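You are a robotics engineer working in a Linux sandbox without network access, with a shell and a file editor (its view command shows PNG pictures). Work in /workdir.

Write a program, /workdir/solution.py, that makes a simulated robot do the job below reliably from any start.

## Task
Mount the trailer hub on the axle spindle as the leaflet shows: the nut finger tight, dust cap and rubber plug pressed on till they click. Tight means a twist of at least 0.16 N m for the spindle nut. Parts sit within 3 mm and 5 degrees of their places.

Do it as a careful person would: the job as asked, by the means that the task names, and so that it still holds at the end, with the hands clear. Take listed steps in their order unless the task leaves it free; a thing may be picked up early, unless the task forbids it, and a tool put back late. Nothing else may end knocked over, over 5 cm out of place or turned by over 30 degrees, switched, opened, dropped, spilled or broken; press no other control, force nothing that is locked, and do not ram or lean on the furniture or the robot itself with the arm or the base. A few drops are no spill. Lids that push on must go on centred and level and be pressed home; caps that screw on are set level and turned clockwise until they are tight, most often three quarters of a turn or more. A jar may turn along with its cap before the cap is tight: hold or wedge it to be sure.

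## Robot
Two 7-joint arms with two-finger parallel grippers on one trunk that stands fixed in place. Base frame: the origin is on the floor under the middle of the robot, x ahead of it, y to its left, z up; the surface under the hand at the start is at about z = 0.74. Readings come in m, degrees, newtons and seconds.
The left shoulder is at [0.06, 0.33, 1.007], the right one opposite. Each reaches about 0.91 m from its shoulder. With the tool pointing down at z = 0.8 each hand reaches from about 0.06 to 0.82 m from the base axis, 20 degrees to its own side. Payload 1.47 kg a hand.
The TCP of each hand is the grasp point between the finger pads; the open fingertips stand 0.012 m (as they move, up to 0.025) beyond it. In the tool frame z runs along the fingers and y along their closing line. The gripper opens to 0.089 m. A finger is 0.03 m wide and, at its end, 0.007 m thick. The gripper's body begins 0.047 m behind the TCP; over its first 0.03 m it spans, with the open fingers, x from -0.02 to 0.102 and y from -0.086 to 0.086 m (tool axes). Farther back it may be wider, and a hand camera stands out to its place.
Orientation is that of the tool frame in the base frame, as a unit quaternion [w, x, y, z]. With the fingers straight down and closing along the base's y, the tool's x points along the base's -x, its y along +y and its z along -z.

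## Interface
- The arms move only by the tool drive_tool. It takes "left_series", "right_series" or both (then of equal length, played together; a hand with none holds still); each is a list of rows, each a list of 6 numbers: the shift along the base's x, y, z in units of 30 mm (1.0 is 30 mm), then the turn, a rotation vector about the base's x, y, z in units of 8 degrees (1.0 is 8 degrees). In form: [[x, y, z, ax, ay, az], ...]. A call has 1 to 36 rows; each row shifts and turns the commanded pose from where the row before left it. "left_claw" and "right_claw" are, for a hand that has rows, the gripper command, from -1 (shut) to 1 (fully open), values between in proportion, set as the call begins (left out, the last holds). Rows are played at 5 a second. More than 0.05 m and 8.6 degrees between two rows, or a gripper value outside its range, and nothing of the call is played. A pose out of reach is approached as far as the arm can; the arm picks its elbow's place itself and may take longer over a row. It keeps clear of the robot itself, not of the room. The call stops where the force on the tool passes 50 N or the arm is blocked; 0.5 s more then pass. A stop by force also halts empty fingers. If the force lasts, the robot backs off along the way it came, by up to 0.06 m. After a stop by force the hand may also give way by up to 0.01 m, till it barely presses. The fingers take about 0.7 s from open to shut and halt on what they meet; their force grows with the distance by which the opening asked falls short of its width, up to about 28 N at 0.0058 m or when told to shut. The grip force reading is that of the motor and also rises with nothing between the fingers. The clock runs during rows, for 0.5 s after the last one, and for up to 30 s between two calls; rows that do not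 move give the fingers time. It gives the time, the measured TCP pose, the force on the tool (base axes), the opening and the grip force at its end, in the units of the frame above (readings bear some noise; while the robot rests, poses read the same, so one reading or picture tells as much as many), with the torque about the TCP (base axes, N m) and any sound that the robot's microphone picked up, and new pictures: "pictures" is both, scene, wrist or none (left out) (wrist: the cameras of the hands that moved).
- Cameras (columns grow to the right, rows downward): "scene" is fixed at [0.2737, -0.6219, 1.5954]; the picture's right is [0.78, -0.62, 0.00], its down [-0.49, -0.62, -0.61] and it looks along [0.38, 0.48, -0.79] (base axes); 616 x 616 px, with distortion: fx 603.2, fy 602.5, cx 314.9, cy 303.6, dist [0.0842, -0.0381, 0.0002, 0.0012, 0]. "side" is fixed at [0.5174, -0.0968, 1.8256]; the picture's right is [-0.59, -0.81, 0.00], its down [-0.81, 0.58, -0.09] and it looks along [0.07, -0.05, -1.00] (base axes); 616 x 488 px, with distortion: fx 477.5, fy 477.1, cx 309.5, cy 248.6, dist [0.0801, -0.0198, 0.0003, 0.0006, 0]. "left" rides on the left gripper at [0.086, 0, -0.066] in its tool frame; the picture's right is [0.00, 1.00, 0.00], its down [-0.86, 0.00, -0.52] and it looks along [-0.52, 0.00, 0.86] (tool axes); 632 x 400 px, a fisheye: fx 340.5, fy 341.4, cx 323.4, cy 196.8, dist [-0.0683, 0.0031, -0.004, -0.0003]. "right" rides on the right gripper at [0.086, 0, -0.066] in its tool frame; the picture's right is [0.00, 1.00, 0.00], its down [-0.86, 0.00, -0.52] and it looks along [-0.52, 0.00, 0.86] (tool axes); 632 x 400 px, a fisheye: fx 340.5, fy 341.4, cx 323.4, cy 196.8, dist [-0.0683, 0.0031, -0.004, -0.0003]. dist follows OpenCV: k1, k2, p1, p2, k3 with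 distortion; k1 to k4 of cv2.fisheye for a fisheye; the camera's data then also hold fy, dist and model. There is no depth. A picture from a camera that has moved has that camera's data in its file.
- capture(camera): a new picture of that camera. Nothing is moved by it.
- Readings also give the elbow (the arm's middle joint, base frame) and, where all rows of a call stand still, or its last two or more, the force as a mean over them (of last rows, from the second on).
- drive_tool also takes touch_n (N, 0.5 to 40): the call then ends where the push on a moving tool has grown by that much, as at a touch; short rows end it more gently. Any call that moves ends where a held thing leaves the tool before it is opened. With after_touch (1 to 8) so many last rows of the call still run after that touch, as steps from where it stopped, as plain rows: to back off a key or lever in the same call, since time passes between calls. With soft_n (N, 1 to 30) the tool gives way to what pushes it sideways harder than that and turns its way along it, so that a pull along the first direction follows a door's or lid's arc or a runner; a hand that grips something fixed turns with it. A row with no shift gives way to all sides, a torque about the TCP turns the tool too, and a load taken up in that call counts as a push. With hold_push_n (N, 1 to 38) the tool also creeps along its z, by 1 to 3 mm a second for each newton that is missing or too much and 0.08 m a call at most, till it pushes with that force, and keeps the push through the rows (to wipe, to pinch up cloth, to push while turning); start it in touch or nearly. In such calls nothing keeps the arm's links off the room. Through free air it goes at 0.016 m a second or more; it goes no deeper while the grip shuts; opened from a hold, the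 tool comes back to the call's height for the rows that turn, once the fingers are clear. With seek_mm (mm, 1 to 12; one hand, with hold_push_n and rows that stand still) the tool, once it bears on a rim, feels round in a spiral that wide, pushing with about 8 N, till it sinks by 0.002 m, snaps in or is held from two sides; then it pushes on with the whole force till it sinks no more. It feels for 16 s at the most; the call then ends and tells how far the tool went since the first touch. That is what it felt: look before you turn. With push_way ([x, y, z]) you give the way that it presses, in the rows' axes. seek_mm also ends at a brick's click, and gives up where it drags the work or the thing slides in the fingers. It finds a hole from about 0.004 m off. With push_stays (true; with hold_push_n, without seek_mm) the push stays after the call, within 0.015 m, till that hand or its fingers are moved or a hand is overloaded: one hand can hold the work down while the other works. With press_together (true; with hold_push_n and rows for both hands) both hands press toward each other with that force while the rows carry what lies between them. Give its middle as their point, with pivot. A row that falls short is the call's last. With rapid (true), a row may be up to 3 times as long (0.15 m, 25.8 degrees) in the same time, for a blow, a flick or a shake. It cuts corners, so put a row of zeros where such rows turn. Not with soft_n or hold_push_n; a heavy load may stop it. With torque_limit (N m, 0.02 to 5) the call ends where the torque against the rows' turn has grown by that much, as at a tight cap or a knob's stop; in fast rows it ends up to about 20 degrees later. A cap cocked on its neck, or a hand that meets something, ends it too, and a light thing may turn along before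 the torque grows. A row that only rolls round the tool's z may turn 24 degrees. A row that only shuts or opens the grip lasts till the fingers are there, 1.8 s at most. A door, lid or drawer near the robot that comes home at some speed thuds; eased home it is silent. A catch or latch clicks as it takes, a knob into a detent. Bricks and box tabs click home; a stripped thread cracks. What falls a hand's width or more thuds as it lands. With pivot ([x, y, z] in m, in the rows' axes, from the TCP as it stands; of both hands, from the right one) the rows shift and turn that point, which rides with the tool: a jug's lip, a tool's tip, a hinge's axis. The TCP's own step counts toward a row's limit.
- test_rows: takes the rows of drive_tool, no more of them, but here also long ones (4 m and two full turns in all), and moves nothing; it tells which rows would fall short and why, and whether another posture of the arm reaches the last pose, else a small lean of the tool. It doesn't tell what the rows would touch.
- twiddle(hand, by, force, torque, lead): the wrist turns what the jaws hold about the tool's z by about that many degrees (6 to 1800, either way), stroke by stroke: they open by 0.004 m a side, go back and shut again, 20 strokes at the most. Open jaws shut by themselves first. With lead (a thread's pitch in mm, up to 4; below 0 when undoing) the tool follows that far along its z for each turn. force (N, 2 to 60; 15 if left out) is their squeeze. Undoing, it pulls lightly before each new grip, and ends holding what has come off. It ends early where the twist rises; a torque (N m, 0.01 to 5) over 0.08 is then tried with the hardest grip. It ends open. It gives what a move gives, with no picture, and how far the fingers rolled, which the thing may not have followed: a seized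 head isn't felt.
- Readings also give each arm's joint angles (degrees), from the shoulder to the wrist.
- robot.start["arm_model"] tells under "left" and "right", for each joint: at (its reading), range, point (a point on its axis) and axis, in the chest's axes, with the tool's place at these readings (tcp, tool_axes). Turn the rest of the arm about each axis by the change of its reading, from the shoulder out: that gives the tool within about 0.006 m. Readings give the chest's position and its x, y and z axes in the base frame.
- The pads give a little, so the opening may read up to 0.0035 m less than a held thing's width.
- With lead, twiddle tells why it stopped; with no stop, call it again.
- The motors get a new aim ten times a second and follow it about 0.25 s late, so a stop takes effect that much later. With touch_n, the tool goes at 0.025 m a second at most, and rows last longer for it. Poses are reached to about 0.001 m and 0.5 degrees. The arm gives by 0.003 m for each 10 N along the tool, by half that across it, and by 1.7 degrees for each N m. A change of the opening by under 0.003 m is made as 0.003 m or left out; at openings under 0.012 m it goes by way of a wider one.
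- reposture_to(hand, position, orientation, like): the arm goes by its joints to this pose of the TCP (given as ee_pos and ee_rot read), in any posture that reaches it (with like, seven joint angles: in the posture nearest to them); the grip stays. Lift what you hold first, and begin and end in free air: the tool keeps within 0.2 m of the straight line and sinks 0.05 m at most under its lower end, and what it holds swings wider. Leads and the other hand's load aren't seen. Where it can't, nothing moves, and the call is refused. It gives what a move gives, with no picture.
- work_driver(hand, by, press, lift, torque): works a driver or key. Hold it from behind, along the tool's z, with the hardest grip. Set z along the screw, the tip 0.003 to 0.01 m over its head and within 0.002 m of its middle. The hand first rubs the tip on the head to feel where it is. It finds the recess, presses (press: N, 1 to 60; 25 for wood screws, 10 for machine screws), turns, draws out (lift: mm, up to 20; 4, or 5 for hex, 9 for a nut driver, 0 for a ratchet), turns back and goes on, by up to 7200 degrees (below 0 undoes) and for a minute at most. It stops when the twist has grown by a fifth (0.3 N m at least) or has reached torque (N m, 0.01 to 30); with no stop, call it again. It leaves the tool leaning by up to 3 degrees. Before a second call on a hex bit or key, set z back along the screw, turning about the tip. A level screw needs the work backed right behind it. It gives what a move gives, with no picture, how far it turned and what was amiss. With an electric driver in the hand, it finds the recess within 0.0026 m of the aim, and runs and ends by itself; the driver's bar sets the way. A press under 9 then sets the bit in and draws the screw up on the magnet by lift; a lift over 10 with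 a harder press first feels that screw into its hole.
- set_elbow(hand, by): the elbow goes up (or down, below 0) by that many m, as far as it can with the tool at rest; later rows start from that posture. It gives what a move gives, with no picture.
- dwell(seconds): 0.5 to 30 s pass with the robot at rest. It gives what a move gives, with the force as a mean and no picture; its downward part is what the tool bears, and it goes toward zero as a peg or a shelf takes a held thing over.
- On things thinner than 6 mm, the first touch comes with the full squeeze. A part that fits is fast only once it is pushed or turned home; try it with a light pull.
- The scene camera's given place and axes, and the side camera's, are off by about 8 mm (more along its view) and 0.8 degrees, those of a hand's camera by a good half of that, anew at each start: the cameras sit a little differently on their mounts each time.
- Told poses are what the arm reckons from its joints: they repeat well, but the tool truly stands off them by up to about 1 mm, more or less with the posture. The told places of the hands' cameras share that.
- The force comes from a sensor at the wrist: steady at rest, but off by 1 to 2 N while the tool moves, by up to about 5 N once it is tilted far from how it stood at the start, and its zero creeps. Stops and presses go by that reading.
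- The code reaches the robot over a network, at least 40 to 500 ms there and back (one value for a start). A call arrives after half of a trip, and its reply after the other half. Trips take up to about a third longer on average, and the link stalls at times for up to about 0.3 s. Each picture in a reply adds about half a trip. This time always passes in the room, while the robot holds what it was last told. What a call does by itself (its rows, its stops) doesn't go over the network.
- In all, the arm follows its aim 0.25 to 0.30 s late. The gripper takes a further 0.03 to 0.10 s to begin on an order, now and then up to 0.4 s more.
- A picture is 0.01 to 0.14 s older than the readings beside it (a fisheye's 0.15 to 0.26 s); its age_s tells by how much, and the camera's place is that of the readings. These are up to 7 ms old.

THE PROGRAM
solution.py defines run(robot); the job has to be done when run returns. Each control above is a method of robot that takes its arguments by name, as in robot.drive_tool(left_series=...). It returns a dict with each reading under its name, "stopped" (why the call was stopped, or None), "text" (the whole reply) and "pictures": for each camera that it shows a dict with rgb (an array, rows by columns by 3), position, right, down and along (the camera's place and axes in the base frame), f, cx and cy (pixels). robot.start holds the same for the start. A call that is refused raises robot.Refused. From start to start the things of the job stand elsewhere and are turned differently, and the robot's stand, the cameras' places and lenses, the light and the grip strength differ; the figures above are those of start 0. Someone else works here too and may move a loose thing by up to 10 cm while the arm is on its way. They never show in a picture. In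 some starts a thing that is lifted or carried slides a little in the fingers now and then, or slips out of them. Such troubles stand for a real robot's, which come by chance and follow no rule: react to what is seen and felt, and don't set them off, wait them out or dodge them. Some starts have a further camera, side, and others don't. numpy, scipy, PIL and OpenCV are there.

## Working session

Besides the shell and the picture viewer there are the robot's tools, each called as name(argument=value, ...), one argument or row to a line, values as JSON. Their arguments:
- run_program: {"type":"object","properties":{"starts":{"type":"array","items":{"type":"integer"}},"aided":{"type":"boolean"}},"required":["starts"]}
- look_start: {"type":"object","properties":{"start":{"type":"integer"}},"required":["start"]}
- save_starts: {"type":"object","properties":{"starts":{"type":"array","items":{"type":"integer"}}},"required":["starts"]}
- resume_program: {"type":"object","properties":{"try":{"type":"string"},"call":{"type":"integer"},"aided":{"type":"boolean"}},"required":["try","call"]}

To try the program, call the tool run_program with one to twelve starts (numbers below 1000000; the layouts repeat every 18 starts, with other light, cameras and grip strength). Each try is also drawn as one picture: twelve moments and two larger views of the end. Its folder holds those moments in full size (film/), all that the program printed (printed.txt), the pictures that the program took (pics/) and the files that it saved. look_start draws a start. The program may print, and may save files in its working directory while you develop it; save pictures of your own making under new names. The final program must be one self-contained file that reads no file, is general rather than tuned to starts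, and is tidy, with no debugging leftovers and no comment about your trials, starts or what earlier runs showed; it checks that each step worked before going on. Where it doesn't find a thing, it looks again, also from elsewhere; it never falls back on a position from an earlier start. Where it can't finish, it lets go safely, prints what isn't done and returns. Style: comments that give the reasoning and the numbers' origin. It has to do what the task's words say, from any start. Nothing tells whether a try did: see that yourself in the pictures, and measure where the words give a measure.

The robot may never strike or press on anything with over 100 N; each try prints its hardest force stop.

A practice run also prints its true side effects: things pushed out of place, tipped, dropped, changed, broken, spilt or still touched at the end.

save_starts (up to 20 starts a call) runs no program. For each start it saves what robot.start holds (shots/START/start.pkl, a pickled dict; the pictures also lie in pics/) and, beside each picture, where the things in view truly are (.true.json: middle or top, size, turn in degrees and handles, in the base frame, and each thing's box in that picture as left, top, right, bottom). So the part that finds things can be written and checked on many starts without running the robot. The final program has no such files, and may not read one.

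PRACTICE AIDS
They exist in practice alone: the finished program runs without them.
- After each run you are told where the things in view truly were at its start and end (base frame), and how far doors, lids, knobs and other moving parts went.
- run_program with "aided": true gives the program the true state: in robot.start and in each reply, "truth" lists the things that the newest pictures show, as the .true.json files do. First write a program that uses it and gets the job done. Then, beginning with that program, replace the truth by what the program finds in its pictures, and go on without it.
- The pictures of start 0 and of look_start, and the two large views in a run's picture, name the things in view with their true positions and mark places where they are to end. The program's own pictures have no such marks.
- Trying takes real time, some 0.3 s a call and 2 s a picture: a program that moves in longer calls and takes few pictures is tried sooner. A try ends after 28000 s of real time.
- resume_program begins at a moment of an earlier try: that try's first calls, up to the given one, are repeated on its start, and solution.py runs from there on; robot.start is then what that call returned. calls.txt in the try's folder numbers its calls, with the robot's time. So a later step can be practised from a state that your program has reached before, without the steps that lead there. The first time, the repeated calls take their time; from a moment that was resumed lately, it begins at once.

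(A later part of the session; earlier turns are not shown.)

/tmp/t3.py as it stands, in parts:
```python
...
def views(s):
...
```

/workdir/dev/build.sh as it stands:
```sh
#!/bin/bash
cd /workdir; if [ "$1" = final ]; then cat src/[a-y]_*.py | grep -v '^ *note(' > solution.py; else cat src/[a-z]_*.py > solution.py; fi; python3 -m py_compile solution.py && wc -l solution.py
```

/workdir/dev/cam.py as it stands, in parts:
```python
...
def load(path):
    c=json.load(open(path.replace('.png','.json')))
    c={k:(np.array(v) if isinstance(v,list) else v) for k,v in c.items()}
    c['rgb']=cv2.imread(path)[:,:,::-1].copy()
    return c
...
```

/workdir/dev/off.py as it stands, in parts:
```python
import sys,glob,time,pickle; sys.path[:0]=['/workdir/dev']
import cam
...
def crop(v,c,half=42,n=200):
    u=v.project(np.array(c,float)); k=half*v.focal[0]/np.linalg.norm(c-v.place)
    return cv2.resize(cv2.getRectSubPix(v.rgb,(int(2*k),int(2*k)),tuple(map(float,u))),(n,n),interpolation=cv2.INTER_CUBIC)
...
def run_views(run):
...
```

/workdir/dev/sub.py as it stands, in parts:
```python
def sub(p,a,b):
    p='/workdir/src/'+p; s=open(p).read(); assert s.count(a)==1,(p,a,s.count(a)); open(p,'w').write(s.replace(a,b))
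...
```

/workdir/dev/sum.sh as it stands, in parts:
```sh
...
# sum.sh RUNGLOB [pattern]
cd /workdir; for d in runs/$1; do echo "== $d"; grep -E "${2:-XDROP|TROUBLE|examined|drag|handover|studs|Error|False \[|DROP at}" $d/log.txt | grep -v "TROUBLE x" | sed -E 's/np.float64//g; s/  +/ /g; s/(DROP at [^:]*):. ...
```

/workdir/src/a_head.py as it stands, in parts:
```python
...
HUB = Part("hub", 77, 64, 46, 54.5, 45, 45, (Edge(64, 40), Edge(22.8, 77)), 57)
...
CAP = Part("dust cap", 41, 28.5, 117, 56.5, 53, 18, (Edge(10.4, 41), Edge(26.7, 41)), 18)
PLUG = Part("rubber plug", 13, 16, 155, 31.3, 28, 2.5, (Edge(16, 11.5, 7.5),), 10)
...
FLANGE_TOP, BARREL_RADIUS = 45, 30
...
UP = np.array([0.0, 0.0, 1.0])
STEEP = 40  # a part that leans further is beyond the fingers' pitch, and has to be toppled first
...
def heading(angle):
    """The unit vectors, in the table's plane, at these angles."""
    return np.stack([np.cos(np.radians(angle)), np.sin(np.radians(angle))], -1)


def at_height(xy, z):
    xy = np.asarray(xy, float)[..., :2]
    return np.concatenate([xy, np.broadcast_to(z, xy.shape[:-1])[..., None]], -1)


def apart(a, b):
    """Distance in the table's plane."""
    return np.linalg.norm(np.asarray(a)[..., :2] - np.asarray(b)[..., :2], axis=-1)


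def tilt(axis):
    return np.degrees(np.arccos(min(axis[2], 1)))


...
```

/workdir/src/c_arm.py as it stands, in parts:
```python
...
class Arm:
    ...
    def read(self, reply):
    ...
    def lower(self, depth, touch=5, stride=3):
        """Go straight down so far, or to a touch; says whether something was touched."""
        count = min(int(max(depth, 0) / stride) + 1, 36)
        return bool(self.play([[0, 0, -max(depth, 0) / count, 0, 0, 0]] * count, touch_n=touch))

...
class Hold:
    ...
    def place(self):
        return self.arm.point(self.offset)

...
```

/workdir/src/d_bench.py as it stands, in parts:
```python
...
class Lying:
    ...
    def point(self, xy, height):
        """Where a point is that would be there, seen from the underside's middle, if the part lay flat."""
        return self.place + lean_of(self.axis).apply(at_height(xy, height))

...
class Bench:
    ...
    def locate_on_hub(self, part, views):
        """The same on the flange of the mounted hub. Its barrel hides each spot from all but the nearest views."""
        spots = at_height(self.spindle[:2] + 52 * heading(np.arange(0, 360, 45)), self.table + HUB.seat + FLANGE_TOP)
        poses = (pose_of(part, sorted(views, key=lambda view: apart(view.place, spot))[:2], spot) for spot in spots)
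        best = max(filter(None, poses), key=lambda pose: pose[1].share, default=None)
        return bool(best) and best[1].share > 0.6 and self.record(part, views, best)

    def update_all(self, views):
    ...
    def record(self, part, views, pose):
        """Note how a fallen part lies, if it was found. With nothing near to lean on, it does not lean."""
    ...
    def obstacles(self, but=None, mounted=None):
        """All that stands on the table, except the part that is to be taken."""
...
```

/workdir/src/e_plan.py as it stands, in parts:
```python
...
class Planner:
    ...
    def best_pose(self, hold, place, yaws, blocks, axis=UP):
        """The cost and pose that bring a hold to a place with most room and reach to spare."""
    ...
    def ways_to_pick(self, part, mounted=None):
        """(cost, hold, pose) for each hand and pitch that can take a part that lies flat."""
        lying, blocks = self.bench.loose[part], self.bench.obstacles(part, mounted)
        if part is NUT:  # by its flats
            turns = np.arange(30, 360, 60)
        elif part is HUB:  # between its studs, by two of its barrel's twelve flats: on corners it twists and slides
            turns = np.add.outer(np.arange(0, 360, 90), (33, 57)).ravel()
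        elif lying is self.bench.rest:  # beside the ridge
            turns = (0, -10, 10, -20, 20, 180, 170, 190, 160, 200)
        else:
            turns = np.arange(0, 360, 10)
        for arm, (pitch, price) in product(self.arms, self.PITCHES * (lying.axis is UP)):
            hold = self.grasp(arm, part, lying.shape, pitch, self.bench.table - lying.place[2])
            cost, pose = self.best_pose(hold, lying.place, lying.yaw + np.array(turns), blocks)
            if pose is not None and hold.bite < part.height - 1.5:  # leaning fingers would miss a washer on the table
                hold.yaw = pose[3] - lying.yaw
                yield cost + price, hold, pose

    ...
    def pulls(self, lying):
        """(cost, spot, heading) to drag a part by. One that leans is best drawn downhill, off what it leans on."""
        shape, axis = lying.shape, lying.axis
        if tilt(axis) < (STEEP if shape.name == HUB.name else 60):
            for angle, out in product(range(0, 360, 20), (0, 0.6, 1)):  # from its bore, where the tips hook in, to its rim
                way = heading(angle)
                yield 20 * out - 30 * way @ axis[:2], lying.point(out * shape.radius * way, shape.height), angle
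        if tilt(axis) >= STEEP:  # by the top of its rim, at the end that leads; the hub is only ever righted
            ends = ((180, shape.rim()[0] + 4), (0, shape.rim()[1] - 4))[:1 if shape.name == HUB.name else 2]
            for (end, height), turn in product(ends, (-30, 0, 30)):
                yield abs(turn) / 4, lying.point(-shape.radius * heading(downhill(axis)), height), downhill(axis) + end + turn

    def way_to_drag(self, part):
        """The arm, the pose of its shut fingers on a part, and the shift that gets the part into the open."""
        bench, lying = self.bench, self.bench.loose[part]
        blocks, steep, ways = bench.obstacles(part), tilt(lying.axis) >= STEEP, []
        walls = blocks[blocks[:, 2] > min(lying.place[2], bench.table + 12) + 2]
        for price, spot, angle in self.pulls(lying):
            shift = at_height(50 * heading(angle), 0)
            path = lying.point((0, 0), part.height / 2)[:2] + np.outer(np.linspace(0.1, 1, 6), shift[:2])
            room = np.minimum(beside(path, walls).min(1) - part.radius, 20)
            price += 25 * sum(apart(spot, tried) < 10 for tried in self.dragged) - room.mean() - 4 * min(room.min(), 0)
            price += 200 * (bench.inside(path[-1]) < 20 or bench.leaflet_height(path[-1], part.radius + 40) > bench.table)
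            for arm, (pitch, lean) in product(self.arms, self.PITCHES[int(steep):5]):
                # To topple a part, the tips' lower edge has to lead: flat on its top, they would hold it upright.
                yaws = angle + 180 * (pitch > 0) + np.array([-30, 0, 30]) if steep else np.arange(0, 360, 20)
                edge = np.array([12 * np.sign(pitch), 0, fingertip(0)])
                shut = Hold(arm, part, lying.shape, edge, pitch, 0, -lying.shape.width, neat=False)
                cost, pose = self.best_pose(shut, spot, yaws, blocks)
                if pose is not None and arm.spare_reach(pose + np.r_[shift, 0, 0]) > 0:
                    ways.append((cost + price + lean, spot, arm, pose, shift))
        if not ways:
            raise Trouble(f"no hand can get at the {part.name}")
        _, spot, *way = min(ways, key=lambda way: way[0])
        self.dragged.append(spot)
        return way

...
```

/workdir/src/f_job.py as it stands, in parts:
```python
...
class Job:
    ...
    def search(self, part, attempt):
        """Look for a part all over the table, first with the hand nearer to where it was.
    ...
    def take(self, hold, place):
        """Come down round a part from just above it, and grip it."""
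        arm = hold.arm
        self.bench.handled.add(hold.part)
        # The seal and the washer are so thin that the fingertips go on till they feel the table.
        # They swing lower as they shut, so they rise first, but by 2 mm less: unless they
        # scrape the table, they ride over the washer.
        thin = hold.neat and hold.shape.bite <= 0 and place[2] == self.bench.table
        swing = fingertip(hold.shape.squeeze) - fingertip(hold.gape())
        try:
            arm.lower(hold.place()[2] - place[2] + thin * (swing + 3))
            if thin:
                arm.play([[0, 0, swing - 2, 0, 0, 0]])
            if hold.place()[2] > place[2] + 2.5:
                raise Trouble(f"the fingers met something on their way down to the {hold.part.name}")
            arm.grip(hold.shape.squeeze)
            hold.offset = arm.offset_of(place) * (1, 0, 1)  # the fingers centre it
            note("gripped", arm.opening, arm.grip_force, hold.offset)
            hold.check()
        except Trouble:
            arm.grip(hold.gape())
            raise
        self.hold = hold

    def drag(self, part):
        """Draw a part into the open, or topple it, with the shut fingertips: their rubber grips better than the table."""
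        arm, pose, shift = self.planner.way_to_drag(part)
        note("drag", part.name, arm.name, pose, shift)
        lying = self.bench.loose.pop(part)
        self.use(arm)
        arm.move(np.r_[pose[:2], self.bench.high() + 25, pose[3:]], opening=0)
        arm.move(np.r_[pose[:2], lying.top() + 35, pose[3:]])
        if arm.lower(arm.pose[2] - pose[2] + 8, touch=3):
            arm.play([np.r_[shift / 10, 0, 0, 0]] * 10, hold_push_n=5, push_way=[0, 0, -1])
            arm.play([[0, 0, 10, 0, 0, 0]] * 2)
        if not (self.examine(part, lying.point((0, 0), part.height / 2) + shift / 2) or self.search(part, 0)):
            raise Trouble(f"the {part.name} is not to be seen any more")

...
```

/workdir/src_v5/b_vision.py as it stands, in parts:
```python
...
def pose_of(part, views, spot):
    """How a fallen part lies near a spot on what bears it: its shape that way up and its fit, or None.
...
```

View /workdir/v/a.png

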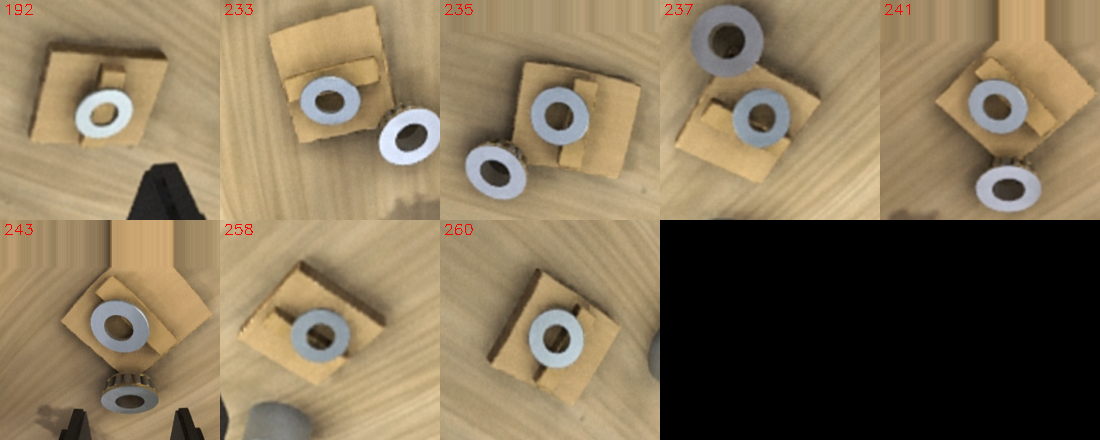

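```bash
cd /workdir && grep -E "XDROP|TROUBLE|examined|drag|choose washer|gripped|DROP at" runs/035_start139/log.txt | sed -E 's/np.float64//g; s/  +/ /g; s/(DROP at [^:]*):.*/\1/' | cut -c1-170 | awk '$1>330 || $1=="DROP"' | head -50
```

```text
 DROP at [0.3396, 0.4406, 1.0389] [0.499, -0.0151, 0.9322]
 DROP at [0.3527, -0.1155, 0.8543] [0.3395, -0.4404, 1.0401]
357 examined small bearing False [ 355.99 -108.44 747.13] 0.00 true None
368 gripped 42.80 17.00 [-0. -0. 25.87]
 DROP at [0.4498, 0.2289, 1.0041] [0.452, -0.1617, 1.0035]
383 TROUBLE a part slipped out of the right hand
410 examined small bearing True [415.32 21.85 747.13] 0.00 true [416. 21. 747.] t0
422 gripped 44.30 21.30 [ 9.03 -0. 28.73]
 DROP at [0.3396, 0.4396, 1.0394] [0.4265, 0.0203, 0.9336]
428 XDROP small bearing r 88 z 164 spindle [510.25 20.75] -> [363. 1. 747.] t0
428 TROUBLE x
452 examined small bearing True [362.66 2.49 747.13] 0.00 true [363. 1. 747.] t0
463 gripped 44.10 22.50 [-0.59 0. 28.97]
479 choose washer right [ 626.5 -164.5 780.24 -166. 0. ] True [-0. 0. 19.61] 0
489 gripped 37.20 16.20 [ 0.23 0. 19.17]
 DROP at [0.3396, 0.4409, 1.0396] [0.5669, -0.0694, 0.928]
497 XDROP washer r 106 z 169 spindle [510.25 20.75] -> [570. -72. 741.] t0
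497 TROUBLE x
520 examined washer True [570.65 -72.64 741.13] 0.00 true [570. -72. 741.] t0
520 choose washer left [569.9 -69.12 766.47 102. 10. ] True [ 8.21 0. 25.81] 10
532 gripped 31.50 0.50 [ 6.55 0. 28.89]
533 TROUBLE the washer is not in the hand
558 examined washer True [575.19 -72.34 741.13] 0.00 true [574. -72. 741.] t0
558 choose washer right [ 573.96 -68.95 766.47 -250. 10. ] True [ 8.21 0. 25.81] 10
571 gripped 31.50 0.60 [ 9.13 0. 28.61]
572 TROUBLE the washer is not in the hand
596 examined washer True [577.29 -70.87 741.13] 0.00 true [576. -71. 741.] t0
596 choose washer right [ 575.94 -67.53 766.47 -248. 10. ] True [ 8.21 0. 25.81] 10
609 gripped 27.30 2.00 [ 8.57 0. 29.33]
610 TROUBLE the washer is not in the hand
634 examined washer True [580.12 -69.33 741.13] 0.00 true [579. -69. 741.] t0
634 choose washer right [ 578.89 -65.94 766.47 -250. 10. ] True [ 8.21 0. 25.81] 10
647 gripped 27.90 1.30 [ 8.3 0. 29.27]
648 TROUBLE the washer is not in the hand
672 examined washer True [583.16 -68.6 741.13] 0.00 true [582. -68. 741.] t0
672 choose washer right [ 581.47 -65.41 766.47 -242. 10. ] True [ 8.21 0. 25.81] 10
 DROP at [0.3404, 0.4396, 1.0394] [0.5835, -0.0646, 0.7702]
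687 TROUBLE a part slipped out of the right hand
710 examined washer True [584.46 -69.01 741.13] 0.00 true [583. -69. 741.] t0
710 choose washer right [ 582.88 -65.77 766.47 -244. 10. ] True [ 8.21 0. 25.81] 10
 DROP at [0.3404, 0.4396, 1.0394] [0.5843, -0.0648, 0.77]
725 TROUBLE a part slipped out of the right hand
```

```bash
cd /workdir && grep -E "XDROP|TROUBLE|examined|drag|choose washer|gripped|DROP at" runs/035_start137/log.txt | sed -E 's/np.float64//g; s/  +/ /g; s/(DROP at [^:]*):.*/\1/' | cut -c1-170 | awk '$1>280 || $1=="DROP"' | head -50
```

```text
 DROP at [0.3404, 0.44, 1.0406] [0.611, -0.0911, 0.932]
 DROP at [0.3387, 0.4406, 1.0412] [0.6307, -0.0783, 0.9313]
289 examined small bearing True [631.15 -73.32 747.02] 0.00 true [631. -74. 747.] t0
299 gripped 44.30 27.90 [ 9.03 0. 28.66]
314 choose washer right [ 536.5 -156.5 780.13 -156. 0. ] True [-0. 0. 19.61] 0
324 gripped 37.30 18.80 [-0.33 -0. 20.08]
331 XDROP washer r 5 z 169 spindle [610.25 20.25] -> [587. -75. 741.] t0
331 TROUBLE x
362 examined washer True [586.88 -74.41 741.02] 0.00 true [587. -75. 741.] t0
362 drag washer left [590.68 -67.83 768.49 60. 10. ] [50. 0. 0.]
376 examined washer True [617.79 -74.62 741.02] 0.00 true [618. -75. 741.] t0
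376 drag washer right [ 616.47 -67.13 768.49 -260. 10. ] [50. 0. 0.]
388 examined washer True [618.03 -74.48 741.02] 0.00 true [618. -75. 741.] t0
388 drag washer right [ 628.11 -66.99 768.49 -260. 10. ] [50. 0. 0.]
400 examined washer True [618.08 -74.59 741.02] 0.00 true [618. -75. 741.] t0
400 drag washer right [ 608. -67.1 768.49 -280. 10. ] [-50. 0. 0.]
412 examined washer True [617.71 -74.64 741.02] 0.00 true [618. -75. 741.] t0
412 drag washer right [ 616.39 -67.15 768.49 -260. 10. ] [50. 0. 0.]
424 examined washer True [618. -74.59 741.02] 0.00 true [618. -75. 741.] t0
424 drag washer right [ 628.08 -67.1 768.49 -260. 10. ] [50. 0. 0.]
436 examined washer True [618.26 -74.71 741.02] 0.00 true [618. -75. 741.] t0
436 drag washer right [ 629.01 -80.33 768.49 -240. 10. ] [ 38.3 -32.14 0. ]
470 examined washer True [622.7 -77.01 741.02] 0.00 true [623. -78. 741.] t0
470 TROUBLE no hand can bring the washer to the spindle
470 drag washer right [ 612.65 -76.85 768.49 -260. 10. ] [-38.3 -32.14 0. ]
482 examined washer True [ 590.44 -105.4 741.02] 0.00 true [ 590. -106. 741.] t0
482 choose washer right [ 584.8 -107.45 765.13 -160. 0. ] False [ 6. 0. 25.61] 0.00
492 gripped 30.80 0.20 [ 5.79 0. 27.92]
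493 TROUBLE the washer is not in the hand
524 examined washer True [ 590.8 -106.29 741.02] 0.00 true [ 591. -107. 741.] t0
524 drag washer right [ 590.8 -106.29 766.77 -180. 0. ] [38.3 32.14 0. ]
537 examined washer True [623.93 -92.55 741.02] 0.00 true [624. -93. 741.] t0
537 choose washer right [ 622.82 -89.13 766.36 -252. 10. ] True [ 8.21 0. 25.81] 10
539 choose washer right [ 621.97 -88.76 766.36 -246. 10. ] True [ 8.21 0. 25.81] 10
550 gripped 36.70 16.30 [ 7.93 0. 25.89]
558 XDROP washer r 21 z 165 spindle [610.25 20.25] -> [633. -24. 829.] t0
558 TROUBLE x
644 drag washer left [646.08 -46.63 858.27 120. -10. ] [ 25. -43.3 0. ]
741 TROUBLE the washer is not to be seen any more
833 TROUBLE the washer is not seen on the spindle
933 gripped 30.80 0.10 [ 0.4 -0. 19.41]
934 TROUBLE the washer is not in the hand
```

```bash
cd /workdir && cat > /tmp/t.py <<'E'
import pickle,numpy as np
np.set_printoptions(precision=1,suppress=True,linewidth=200)
calls=pickle.load(open('runs/035_start137/calls.pkl','rb'))
for n,nm,who,kw,r in calls:
    if 362<n<537 and nm=='drive_tool' and 'drag' in who[:3] and ('touch_n' in kw or 'hold_push_n' in kw):
        h='left' if 'left_series' in kw else 'right'
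        print(n,h,who[1],1000*np.array(r[h+'_ee_pos']),r[h+'_contact_force'],r[h+'_grip_width'],(r['stopped'] or '')[:70])
E
python3 /tmp/t.py; grep -E "^(51|69) spindle" runs/035_start137/log.txt
```

```text
367 left play [639.6 -70.7 770.1] [-3.1, -2.8, 3.7] 0.0 
380 right play [665.7 -67.1 771.2] [-3.1, -0.9, 4.9] 0.0 
392 right play [677.9 -66.7 771.3] [-3.2, -0.6, 5.9] 0.0 
404 right play [561.4 -68.2 771.2] [2.5, -1.1, 5.4] 0.0 
416 right play [666.5 -66.9 771.4] [-3.0, -0.1, 4.5] 0.0 
428 right play [677.2 -67.5 771.2] [-3.2, -0.8, 5.5] 0.0 
440 right play [ 667.2 -111.1  765.9] [-2.3, 1.9, 4.9] 0.0 
474 right play [ 576.1 -107.6  769. ] [1.2, 0.8, 4.6] 0.0 
528 right play [631.7 -88.3 767. ] [-2.9, -17.0, 5.7] 0.0 
```

```bash
cd /workdir && cp -r src src_v6 && cat > /tmp/e.py <<'E'
import sys; sys.path.insert(0,'/workdir/dev')
from sub import *
P,J,B='src/e_plan.py','src/f_job.py','src/d_bench.py'
sub(P,"hold.bite < part.height - 1.5:","hold.bite < part.height - 2:")
sub(P,'''            for angle, out in product(range(0, 360, 20), (0, 0.6, 1)):  # from its bore, where the tips hook in, to its rim
                way = heading(angle)
                yield 20 * out - 30 * way @ axis[:2], lying.point(out * shape.radius * way, shape.height), angle
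''','''            # From its bore, where the tips hook in, out to its rim, ahead or to either side.
            for angle, (out, turn) in product(range(0, 360, 20), ((0, 0), (0.6, 0), (1, 0), (0.8, -80), (0.8, 80))):
                spot = lying.point(out * shape.radius * heading(angle + turn), shape.height)
                yield 20 * out + abs(turn) / 20 - 30 * heading(angle) @ axis[:2], spot, angle
''')
sub(P,'''    def way_to_drag(self, part):
        """The arm, the pose of its shut fingers on a part, and the shift that gets the part into the open."""
        bench, lying = self.bench, self.bench.loose[part]
        blocks, steep, ways = bench.obstacles(part), tilt(lying.axis) >= STEEP, []
''','''    def way_to_drag(self, part, lying):
        """The arm, the pose of its shut fingers on a part, and the shift that gets the part into the open."""
        bench = self.bench
        blocks, steep, ways = bench.obstacles(part), tilt(lying.axis) >= STEEP, []
''')
sub(P,"cost, pose = self.best_pose(shut, spot, yaws, blocks)","cost, pose = self.best_pose(shut, spot - 3 * UP, yaws, blocks)  # nothing else may bear the tips")
sub(J,'''        arm, pose, shift = self.planner.way_to_drag(part)
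        note("drag", part.name, arm.name, pose, shift)
        lying = self.bench.loose.pop(part)
''','''        lying = self.bench.loose.pop(part)  # if there is no way, it may not lie as was thought
        self.bench.handled.add(part)
        arm, pose, shift = self.planner.way_to_drag(part, lying)
        note("drag", part.name, arm.name, pose, shift)
''')
sub(J,"if arm.lower(arm.pose[2] - pose[2] + 8, touch=3):","if arm.lower(arm.pose[2] - pose[2] + 5, touch=3):")
sub(J,"thin = hold.neat and hold.shape.bite <= 0 and place[2] == self.bench.table","thin = hold.shape.bite <= 0 and place[2] == self.bench.table")
sub(B,'''        """The same on the flange of the mounted hub. Its barrel hides each spot from all but the nearest views."""
        spots = at_height(self.spindle[:2] + 52 * heading(np.arange(0, 360, 45)), self.table + HUB.seat + FLANGE_TOP)
        poses = (pose_of(part, sorted(views, key=lambda view: apart(view.place, spot))[:2], spot) for spot in spots)
        best = max(filter(None, poses), key=lambda pose: pose[1].share, default=None)
        return bool(best) and best[1].share > 0.6 and self.record(part, views, best)
''','''        """The same on the mounted hub's flange, where its barrel hides each spot from most views, or on the cap."""
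        spots = list(at_height(self.spindle[:2] + 52 * heading(np.arange(0, 360, 45)), self.table + HUB.seat + FLANGE_TOP))
        spots += [self.spindle + (0, 0, CAP.seat + CAP.height)] * (CAP in self.mounted)
        poses = (pose_of(part, sorted(views, key=lambda view: apart(view.place, spot))[:2], spot) for spot in spots)
        best = max(filter(None, poses), key=lambda pose: pose[1].share, default=None)
        if not best or best[1].share < 0.6 or best[0] is part and apart(best[1].place, self.spindle) < 4:
            return False  # not there, or in its place already
        return self.record(part, views, best)
''')
E
python3 /tmp/e.py && cat > /tmp/t.py <<'E'
def note(*a): pass
exec(open('/workdir/dev/off.py').read())
calls,W,get=run_views('035_start149')
ks=[n for n in W if 'search' in W[n][2] and 'views_of' in W[n][2] and 'examine' not in W[n][2]]
print(ks[-10:])
V=[get(n) for n in ks[-5:]]
import re
sp=np.array([float(x) for x in re.search(r'spindle \w+ \[(.*?)\]',open('runs/035_start149/log.txt').read()).group(1).split()]); print(sp)
def note(*a): print(*a)
t=time.time()
for vs in (V[:2],V[1:3],V[2:4],V[3:]):
    r=pose_of(PLUG,vs,sp+(0,0,158)); print(r and (r[0] is PLUG, r[1]))
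print(time.time()-t)
cv2.imwrite('v/a.png',np.hstack([crop(v,sp+(0,0,160),50,220) for v in V])[...,::-1])
E
python3 /tmp/t.py 2>&1 | cut -c1-250; tail -1 runs/035_start149/log.txt
```

```text
367 left play [639.6 -70.7 770.1] [-3.1, -2.8, 3.7] 0.0 
380 right play [665.7 -67.1 771.2] [-3.1, -0.9, 4.9] 0.0 
392 right play [677.9 -66.7 771.3] [-3.2, -0.6, 5.9] 0.0 
404 right play [561.4 -68.2 771.2] [2.5, -1.1, 5.4] 0.0 
416 right play [666.5 -66.9 771.4] [-3.0, -0.1, 4.5] 0.0 
428 right play [677.2 -67.5 771.2] [-3.2, -0.8, 5.5] 0.0 
440 right play [ 667.2 -111.1  765.9] [-2.3, 1.9, 4.9] 0.0 
474 right play [ 576.1 -107.6  769. ] [1.2, 0.8, 4.6] 0.0 
528 right play [631.7 -88.3 767. ] [-2.9, -17.0, 5.7] 0.0 
END grease seal [ 510 -130  789] t0; trailer hub [ 510 -129  824] t0; small bearing [ 510 -130  855] t0; thrust washer [ 511 -130  864] t180; nut retainer [ 510 -130  877] t0; spindle nut [ 510 -130  873] t180; dust cap [ 510 -129  877] t0; grease plug [ 522 -116  904] t0Traceback (most recent call last):
  File "/tmp/e.py", line 4, in <module>
    sub(P,"hold.bite < part.height - 1.5:","hold.bite < part.height - 2:")
    ~~~^^^^^^^^^^^^^^^^^^^^^^^^^^^^^^^^^^^^^^^^^^^^^^^^^^^^^^^^^^^^^^^^^^^
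  File "/workdir/dev/sub.py", line 2, in sub
    p='/workdir/src/'+p; s=open(p).read(); assert s.count(a)==1,(p,a,s.count(a)); open(p,'w').write(s.replace(a,b))
                           ~~~~^^^
FileNotFoundError: [Errno 2] No such file or directory: '/workdir/src/src/e_plan.py'
```

View /workdir/v/a.png

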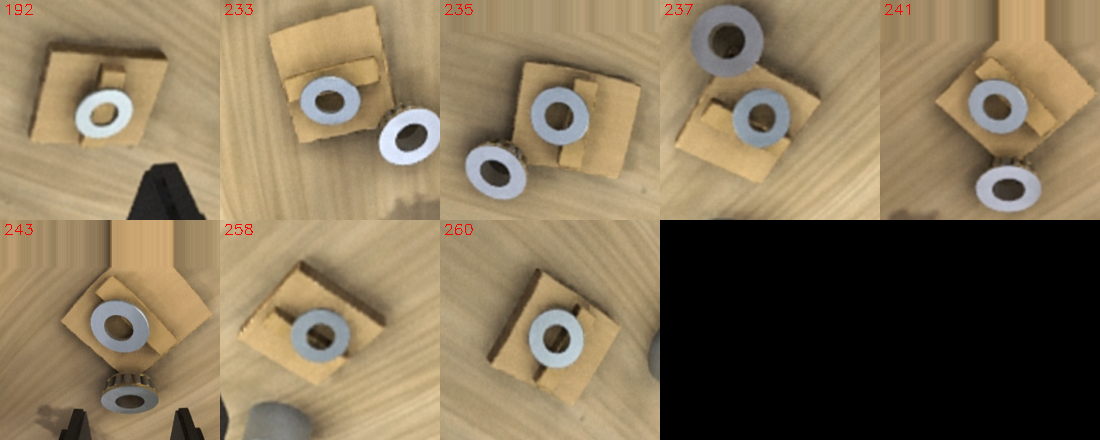

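```bash
cd /workdir && sed -i "s#'src/#'#g" /tmp/e.py && python3 /tmp/e.py && cat > /tmp/t.py <<'E'
def note(*a): pass
exec(open('/workdir/dev/off.py').read())
calls,W,get=run_views('035_start149')
ks=[n for n in W if 'search' in W[n][2] and 'views_of' in W[n][2] and 'examine' not in W[n][2]]
print(ks[-10:])
V=[get(n) for n in ks[-5:]]
import re
sp=np.array([float(x) for x in re.search(r'spindle \w+ \[(.*?)\]',open('runs/035_start149/log.txt').read()).group(1).split()]); print(sp)
def note(*a): print(*a)
t=time.time()
for vs in (V[:2],V[1:3],V[2:4],V[3:]):
    r=pose_of(PLUG,vs,sp+(0,0,158)); print(r and (r[0] is PLUG, r[1]))
print(time.time()-t)
cv2.imwrite('v/a.png',np.hstack([crop(v,sp+(0,0,160),50,220) for v in V])[...,::-1])
E
python3 /tmp/t.py 2>&1 | cut -c1-250
```

```text
[1464, 1466, 1468, 1470, 1472, 1548, 1550, 1552, 1554, 1556]
[ 508.75 -131.25  739.68]
pose rubber plug [ 508.75 -131.25  897.68] [(True, 0.78, array([ 521.23, -116.07,  896.53]), 2, 0.97), (False, 0.76, array([ 521.2, -116.1,  898.5]), 2, 0.97), (False, 0.6, array([ 521.21, -116.14,  898.53]), 2, 0.97)]
stem 0.2322077
(False, Fit(place=array([ 521.2 , -116.14,  898.53]), axis=array([-0.01, -0.03,  1.  ]), share=np.float64(0.9666666666666667)))
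pose rubber plug [ 508.75 -131.25  897.68] [(False, 0.71, array([ 521.23, -116.33,  898.65]), 1, 0.91), (True, 0.67, array([ 521.22, -116.32,  896.66]), 1, 0.91), (True, 0.6, array([ 521.22, -116.36,  896.65]), 1, 0.9)]
stem 0.11074005
(True, Fit(place=array([ 521.21, -116.31,  896.65]), axis=array([ 0.01, -0.01,  1.  ]), share=np.float64(0.9083333333333333)))
pose rubber plug [ 508.75 -131.25  897.68] [(False, 0.65, array([ 521.15, -116.56,  898.5 ]), 1, 0.88), (False, 0.62, array([ 521.15, -116.54,  898.49]), 1, 0.88), (True, 0.62, array([ 521.11, -116.61,  896.51]), 2, 0.87)]
stem 0.063453056
(True, Fit(place=array([ 521.13, -116.59,  896.5 ]), axis=array([0.01, 0.02, 1.  ]), share=np.float64(0.875)))
pose rubber plug [ 508.75 -131.25  897.68] [(False, 0.66, array([ 521.17, -116.52,  898.49]), 1, 0.93), (True, 0.6, array([ 521.18, -116.54,  896.52]), 1, 0.93), (True, 0.54, array([ 521.14, -116.53,  896.52]), 1, 0.95)]
stem 0.13367581
(True, Fit(place=array([ 521.2 , -116.55,  896.5 ]), axis=array([-0.02,  0.01,  1.  ]), share=np.float64(0.9333333333333333)))
26.241032123565674
```

View /workdir/v/a.png

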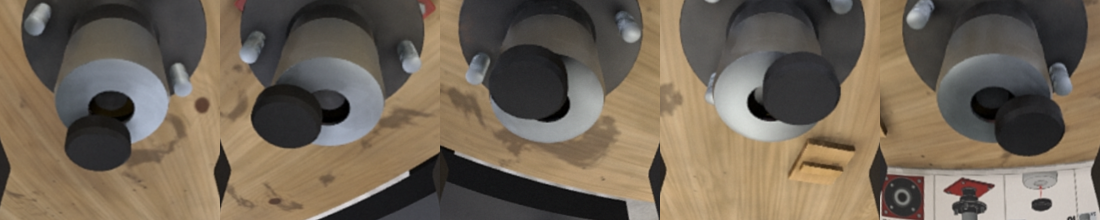

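```bash
cd /workdir && dev/build.sh final && (python3 -m pyflakes solution.py 2>&1 || true) | head; grep -nE "_err|_see\b|_true|note\(" solution.py; awk 'length>120' solution.py | wc -l; awk 'length>130' solution.py | wc -l
```

```text
1624 solution.py
python3.13: No module named pyflakes
20
0
```

run_program(
  starts=[200,201,202,203,204,205],
)

```text
start 200: the program ran to its end; ended at 1181 s after 475 calls; force stops 0; side effects: none; picture: runs/036_start200/film.png
truly, at the start (base frame, m): grease seal middle [0.604, -0.412, 0.744], turned 107.0 degrees; large bearing middle [0.639, 0.433, 0.748], turned 4.0 degrees; trailer hub middle [0.459, -0.053, 0.778], turned -76.0 degrees; small bearing middle [0.691, -0.396, 0.747], turned 58.0 degrees; thrust washer middle [0.604, -0.177, 0.762], turned -109.0 degrees; nut retainer middle [0.399, -0.37, 0.745], turned 148.0 degrees; spindle nut middle [0.68, 0.316, 0.747], turned 36.0 degrees; dust cap middle [0.72, -0.2, 0.76], turned -173.0 degrees; grease plug middle [0.694, 0.126, 0.746], turned -21.0 degrees; washer rest middle [0.604, -0.177, 0.75], turned -109.0 degrees
truly, at the end (base frame, m): grease seal middle [0.61, -0.03, 0.789], turned 141.0 degrees; large bearing middle [0.61, -0.03, 0.802], turned -37.0 degrees; trailer hub middle [0.61, -0.03, 0.824], turned -85.0 degrees; small bearing middle [0.61, -0.03, 0.855], turned 100.0 degrees; thrust washer middle [0.61, -0.03, 0.864], turned -49.0 degrees; nut retainer middle [0.61, -0.03, 0.878], turned -171.0 degrees; spindle nut middle [0.61, -0.03, 0.874], turned 2.0 degrees; dust cap middle [0.61, -0.03, 0.877], turned -173.0 degrees; grease plug middle [0.61, -0.03, 0.901], turned -30.0 degrees
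All parts are mounted.

start 201: the program ran to its end; ended at 1111 s after 475 calls; force stops 0; side effects: none; picture: runs/036_start201/film.png
truly, at the start (base frame, m): grease seal middle [0.456, -0.304, 0.744], turned 75.0 degrees; large bearing middle [0.732, 0.247, 0.748], turned 119.0 degrees; trailer hub middle [0.526, 0.159, 0.778], turned 96.0 degrees; small bearing middle [0.539, -0.085, 0.747], turned 103.0 degrees; thrust washer middle [0.526, -0.204, 0.762], turned -68.0 degrees; nut retainer middle [0.708, -0.165, 0.745], turned 6.0 degrees; spindle nut middle [0.678, 0.166, 0.747], turned -101.0 degrees; dust cap middle [0.589, -0.337, 0.76], turned 125.0 degrees; grease plug middle [0.554, 0.314, 0.746], turned 105.0 degrees
truly, at the end (base frame, m): grease seal middle [0.61, 0.02, 0.789], turned 113.0 degrees; large bearing middle [0.61, 0.02, 0.802], turned 106.0 degrees; trailer hub middle [0.611, 0.019, 0.824], turned 93.0 degrees; small bearing middle [0.61, 0.02, 0.855], turned 164.0 degrees; thrust washer middle [0.611, 0.02, 0.864], turned -68.0 degrees; nut retainer middle [0.61, 0.02, 0.878], turned -143.0 degrees; spindle nut middle [0.61, 0.02, 0.874], turned -113.0 degrees; dust cap middle [0.611, 0.019, 0.877], turned 155.0 degrees; grease plug middle [0.611, 0.019, 0.901], turned 74.0 degrees; washer rest middle [0.526, -0.204, 0.75], turned -68.0 degrees
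All parts are mounted.

start 202: the program ran to its end; ended at 1008 s after 432 calls; force stops 0; side effects: none; picture: runs/036_start202/film.png
truly, at the start (base frame, m): grease seal middle [0.625, -0.317, 0.744], turned -78.0 degrees; large bearing middle [0.487, -0.084, 0.748], turned -178.0 degrees; trailer hub middle [0.685, 0.177, 0.778], turned 169.0 degrees; small bearing middle [0.712, -0.228, 0.747], turned -153.0 degrees; thrust washer middle [0.538, -0.2, 0.762], turned -109.0 degrees; nut retainer middle [0.401, -0.05, 0.745], turned -56.0 degrees; spindle nut middle [0.5, 0.295, 0.747], turned -80.0 degrees; dust cap middle [0.418, -0.224, 0.76], turned -74.0 degrees; grease plug middle [0.508, 0.236, 0.746], turned 13.0 degrees
truly, at the end (base frame, m): grease seal middle [0.61, -0.03, 0.789], turned -42.0 degrees; large bearing middle [0.61, -0.03, 0.802], turned 166.0 degrees; trailer hub middle [0.61, -0.029, 0.824], turned -177.0 degrees; small bearing middle [0.61, -0.03, 0.855], turned -136.0 degrees; thrust washer middle [0.61, -0.03, 0.864], turned -76.0 degrees; nut retainer middle [0.61, -0.03, 0.878], turned -66.0 degrees; spindle nut middle [0.61, -0.03, 0.874], turned -69.0 degrees; dust cap middle [0.61, -0.029, 0.877], turned -67.0 degrees; grease plug middle [0.61, -0.029, 0.901], turned 6.0 degrees; washer rest middle [0.538, -0.2, 0.75], turned -109.0 degrees
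All parts are mounted.

start 203: the program ran to its end; ended at 876 s after 361 calls; force stops 1, the hardest at 50 N; side effects: none; picture: runs/036_start203/film.png
truly, at the start (base frame, m): grease seal middle [0.445, -0.435, 0.744], turned -138.0 degrees; large bearing middle [0.444, 0.071, 0.748], turned 151.0 degrees; trailer hub middle [0.604, 0.121, 0.778], turned -128.0 degrees; small bearing middle [0.635, -0.234, 0.747], turned -20.0 degrees; thrust washer middle [0.586, -0.355, 0.762], turned -104.0 degrees; nut retainer middle [0.465, -0.539, 0.745], turned 152.0 degrees; spindle nut middle [0.438, 0.31, 0.747], turned 27.0 degrees; dust cap middle [0.439, -0.254, 0.76], turned 34.0 degrees; grease plug middle [0.608, -0.013, 0.746], turned 58.0 degrees; washer rest middle [0.586, -0.355, 0.75], turned -104.0 degrees
truly, at the end (base frame, m): grease seal middle [0.51, -0.131, 0.789], turned -104.0 degrees; large bearing middle [0.51, -0.13, 0.802], turned 110.0 degrees; trailer hub middle [0.51, -0.131, 0.824], turned 178.0 degrees; small bearing middle [0.51, -0.13, 0.855], turned -10.0 degrees; thrust washer middle [0.51, -0.131, 0.864], turned -117.0 degrees; nut retainer middle [0.511, -0.13, 0.877], turned -158.0 degrees; spindle nut middle [0.51, -0.13, 0.873], turned -170.0 degrees; dust cap middle [0.51, -0.131, 0.877], turned 44.0 degrees; grease plug middle [0.51, -0.131, 0.901], turned 48.0 degrees; washer rest middle [0.586, -0.355, 0.75], turned -104.0 degrees
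All parts are mounted.

start 204: the program ran to its end; ended at 841 s after 373 calls; force stops 1, the hardest at 50 N; side effects: none; picture: runs/036_start204/film.png
truly, at the start (base frame, m): grease seal middle [0.573, -0.379, 0.744], turned -168.0 degrees; large bearing middle [0.462, 0.308, 0.748], turned -103.0 degrees; trailer hub middle [0.452, 0.003, 0.778], turned -109.0 degrees; small bearing middle [0.677, -0.34, 0.747], turned 50.0 degrees; thrust washer middle [0.691, -0.168, 0.762], turned -86.0 degrees; nut retainer middle [0.579, -0.264, 0.745], turned -109.0 degrees; spindle nut middle [0.417, 0.133, 0.747], turned 89.0 degrees; dust cap middle [0.497, -0.469, 0.76], turned -39.0 degrees; grease plug middle [0.577, 0.237, 0.746], turned -179.0 degrees
truly, at the end (base frame, m): grease seal middle [0.611, -0.03, 0.789], turned -131.0 degrees; large bearing middle [0.61, -0.03, 0.802], turned -136.0 degrees; trailer hub middle [0.611, -0.029, 0.824], turned -88.0 degrees; small bearing middle [0.61, -0.03, 0.855], turned 76.0 degrees; thrust washer middle [0.61, -0.03, 0.864], turned -77.0 degrees; nut retainer middle [0.611, -0.03, 0.878], turned -89.0 degrees; spindle nut middle [0.61, -0.03, 0.874], turned 65.0 degrees; dust cap middle [0.611, -0.029, 0.877], turned 11.0 degrees; grease plug middle [0.611, -0.029, 0.901], turned 161.0 degrees
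All parts are mounted.

start 205: the program ran to its end; ended at 1731 s after 653 calls; force stops 0; side effects: hb retainer on the floor; picture: runs/036_start205/film.png
truly, at the start (base frame, m): grease seal middle [0.533, -0.299, 0.744], turned -104.0 degrees; large bearing middle [0.544, 0.108, 0.748], turned -17.0 degrees; trailer hub middle [0.692, 0.03, 0.778], turned -128.0 degrees; small bearing middle [0.523, -0.041, 0.747], turned -74.0 degrees; thrust washer middle [0.651, -0.253, 0.762], turned -91.0 degrees; nut retainer middle [0.605, -0.425, 0.745], turned 13.0 degrees; spindle nut middle [0.637, 0.281, 0.747], turned -125.0 degrees; dust cap middle [0.756, -0.252, 0.76], turned -154.0 degrees; grease plug middle [0.654, 0.156, 0.746], turned -7.0 degrees
truly, at the end (base frame, m): grease seal middle [0.66, -0.08, 0.789], turned -93.0 degrees; large bearing middle [0.66, -0.08, 0.802], turned -31.0 degrees; trailer hub middle [0.661, -0.079, 0.824], turned -179.0 degrees; small bearing middle [0.66, -0.08, 0.855], turned -86.0 degrees; thrust washer middle [0.661, -0.08, 0.864], turned -86.0 degrees; nut retainer middle [-2.02, 1.92, 0.019], turned 147.0 degrees; spindle nut middle [0.66, -0.08, 0.874], turned 158.0 degrees; dust cap middle [0.756, -0.252, 0.76], turned -154.0 degrees; grease plug middle [0.654, 0.156, 0.746], turned -7.0 degrees
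Not done, as the nut retainer is not seen on the spindle. Still to be mounted: nut retainer, dust cap, rubber plug
```

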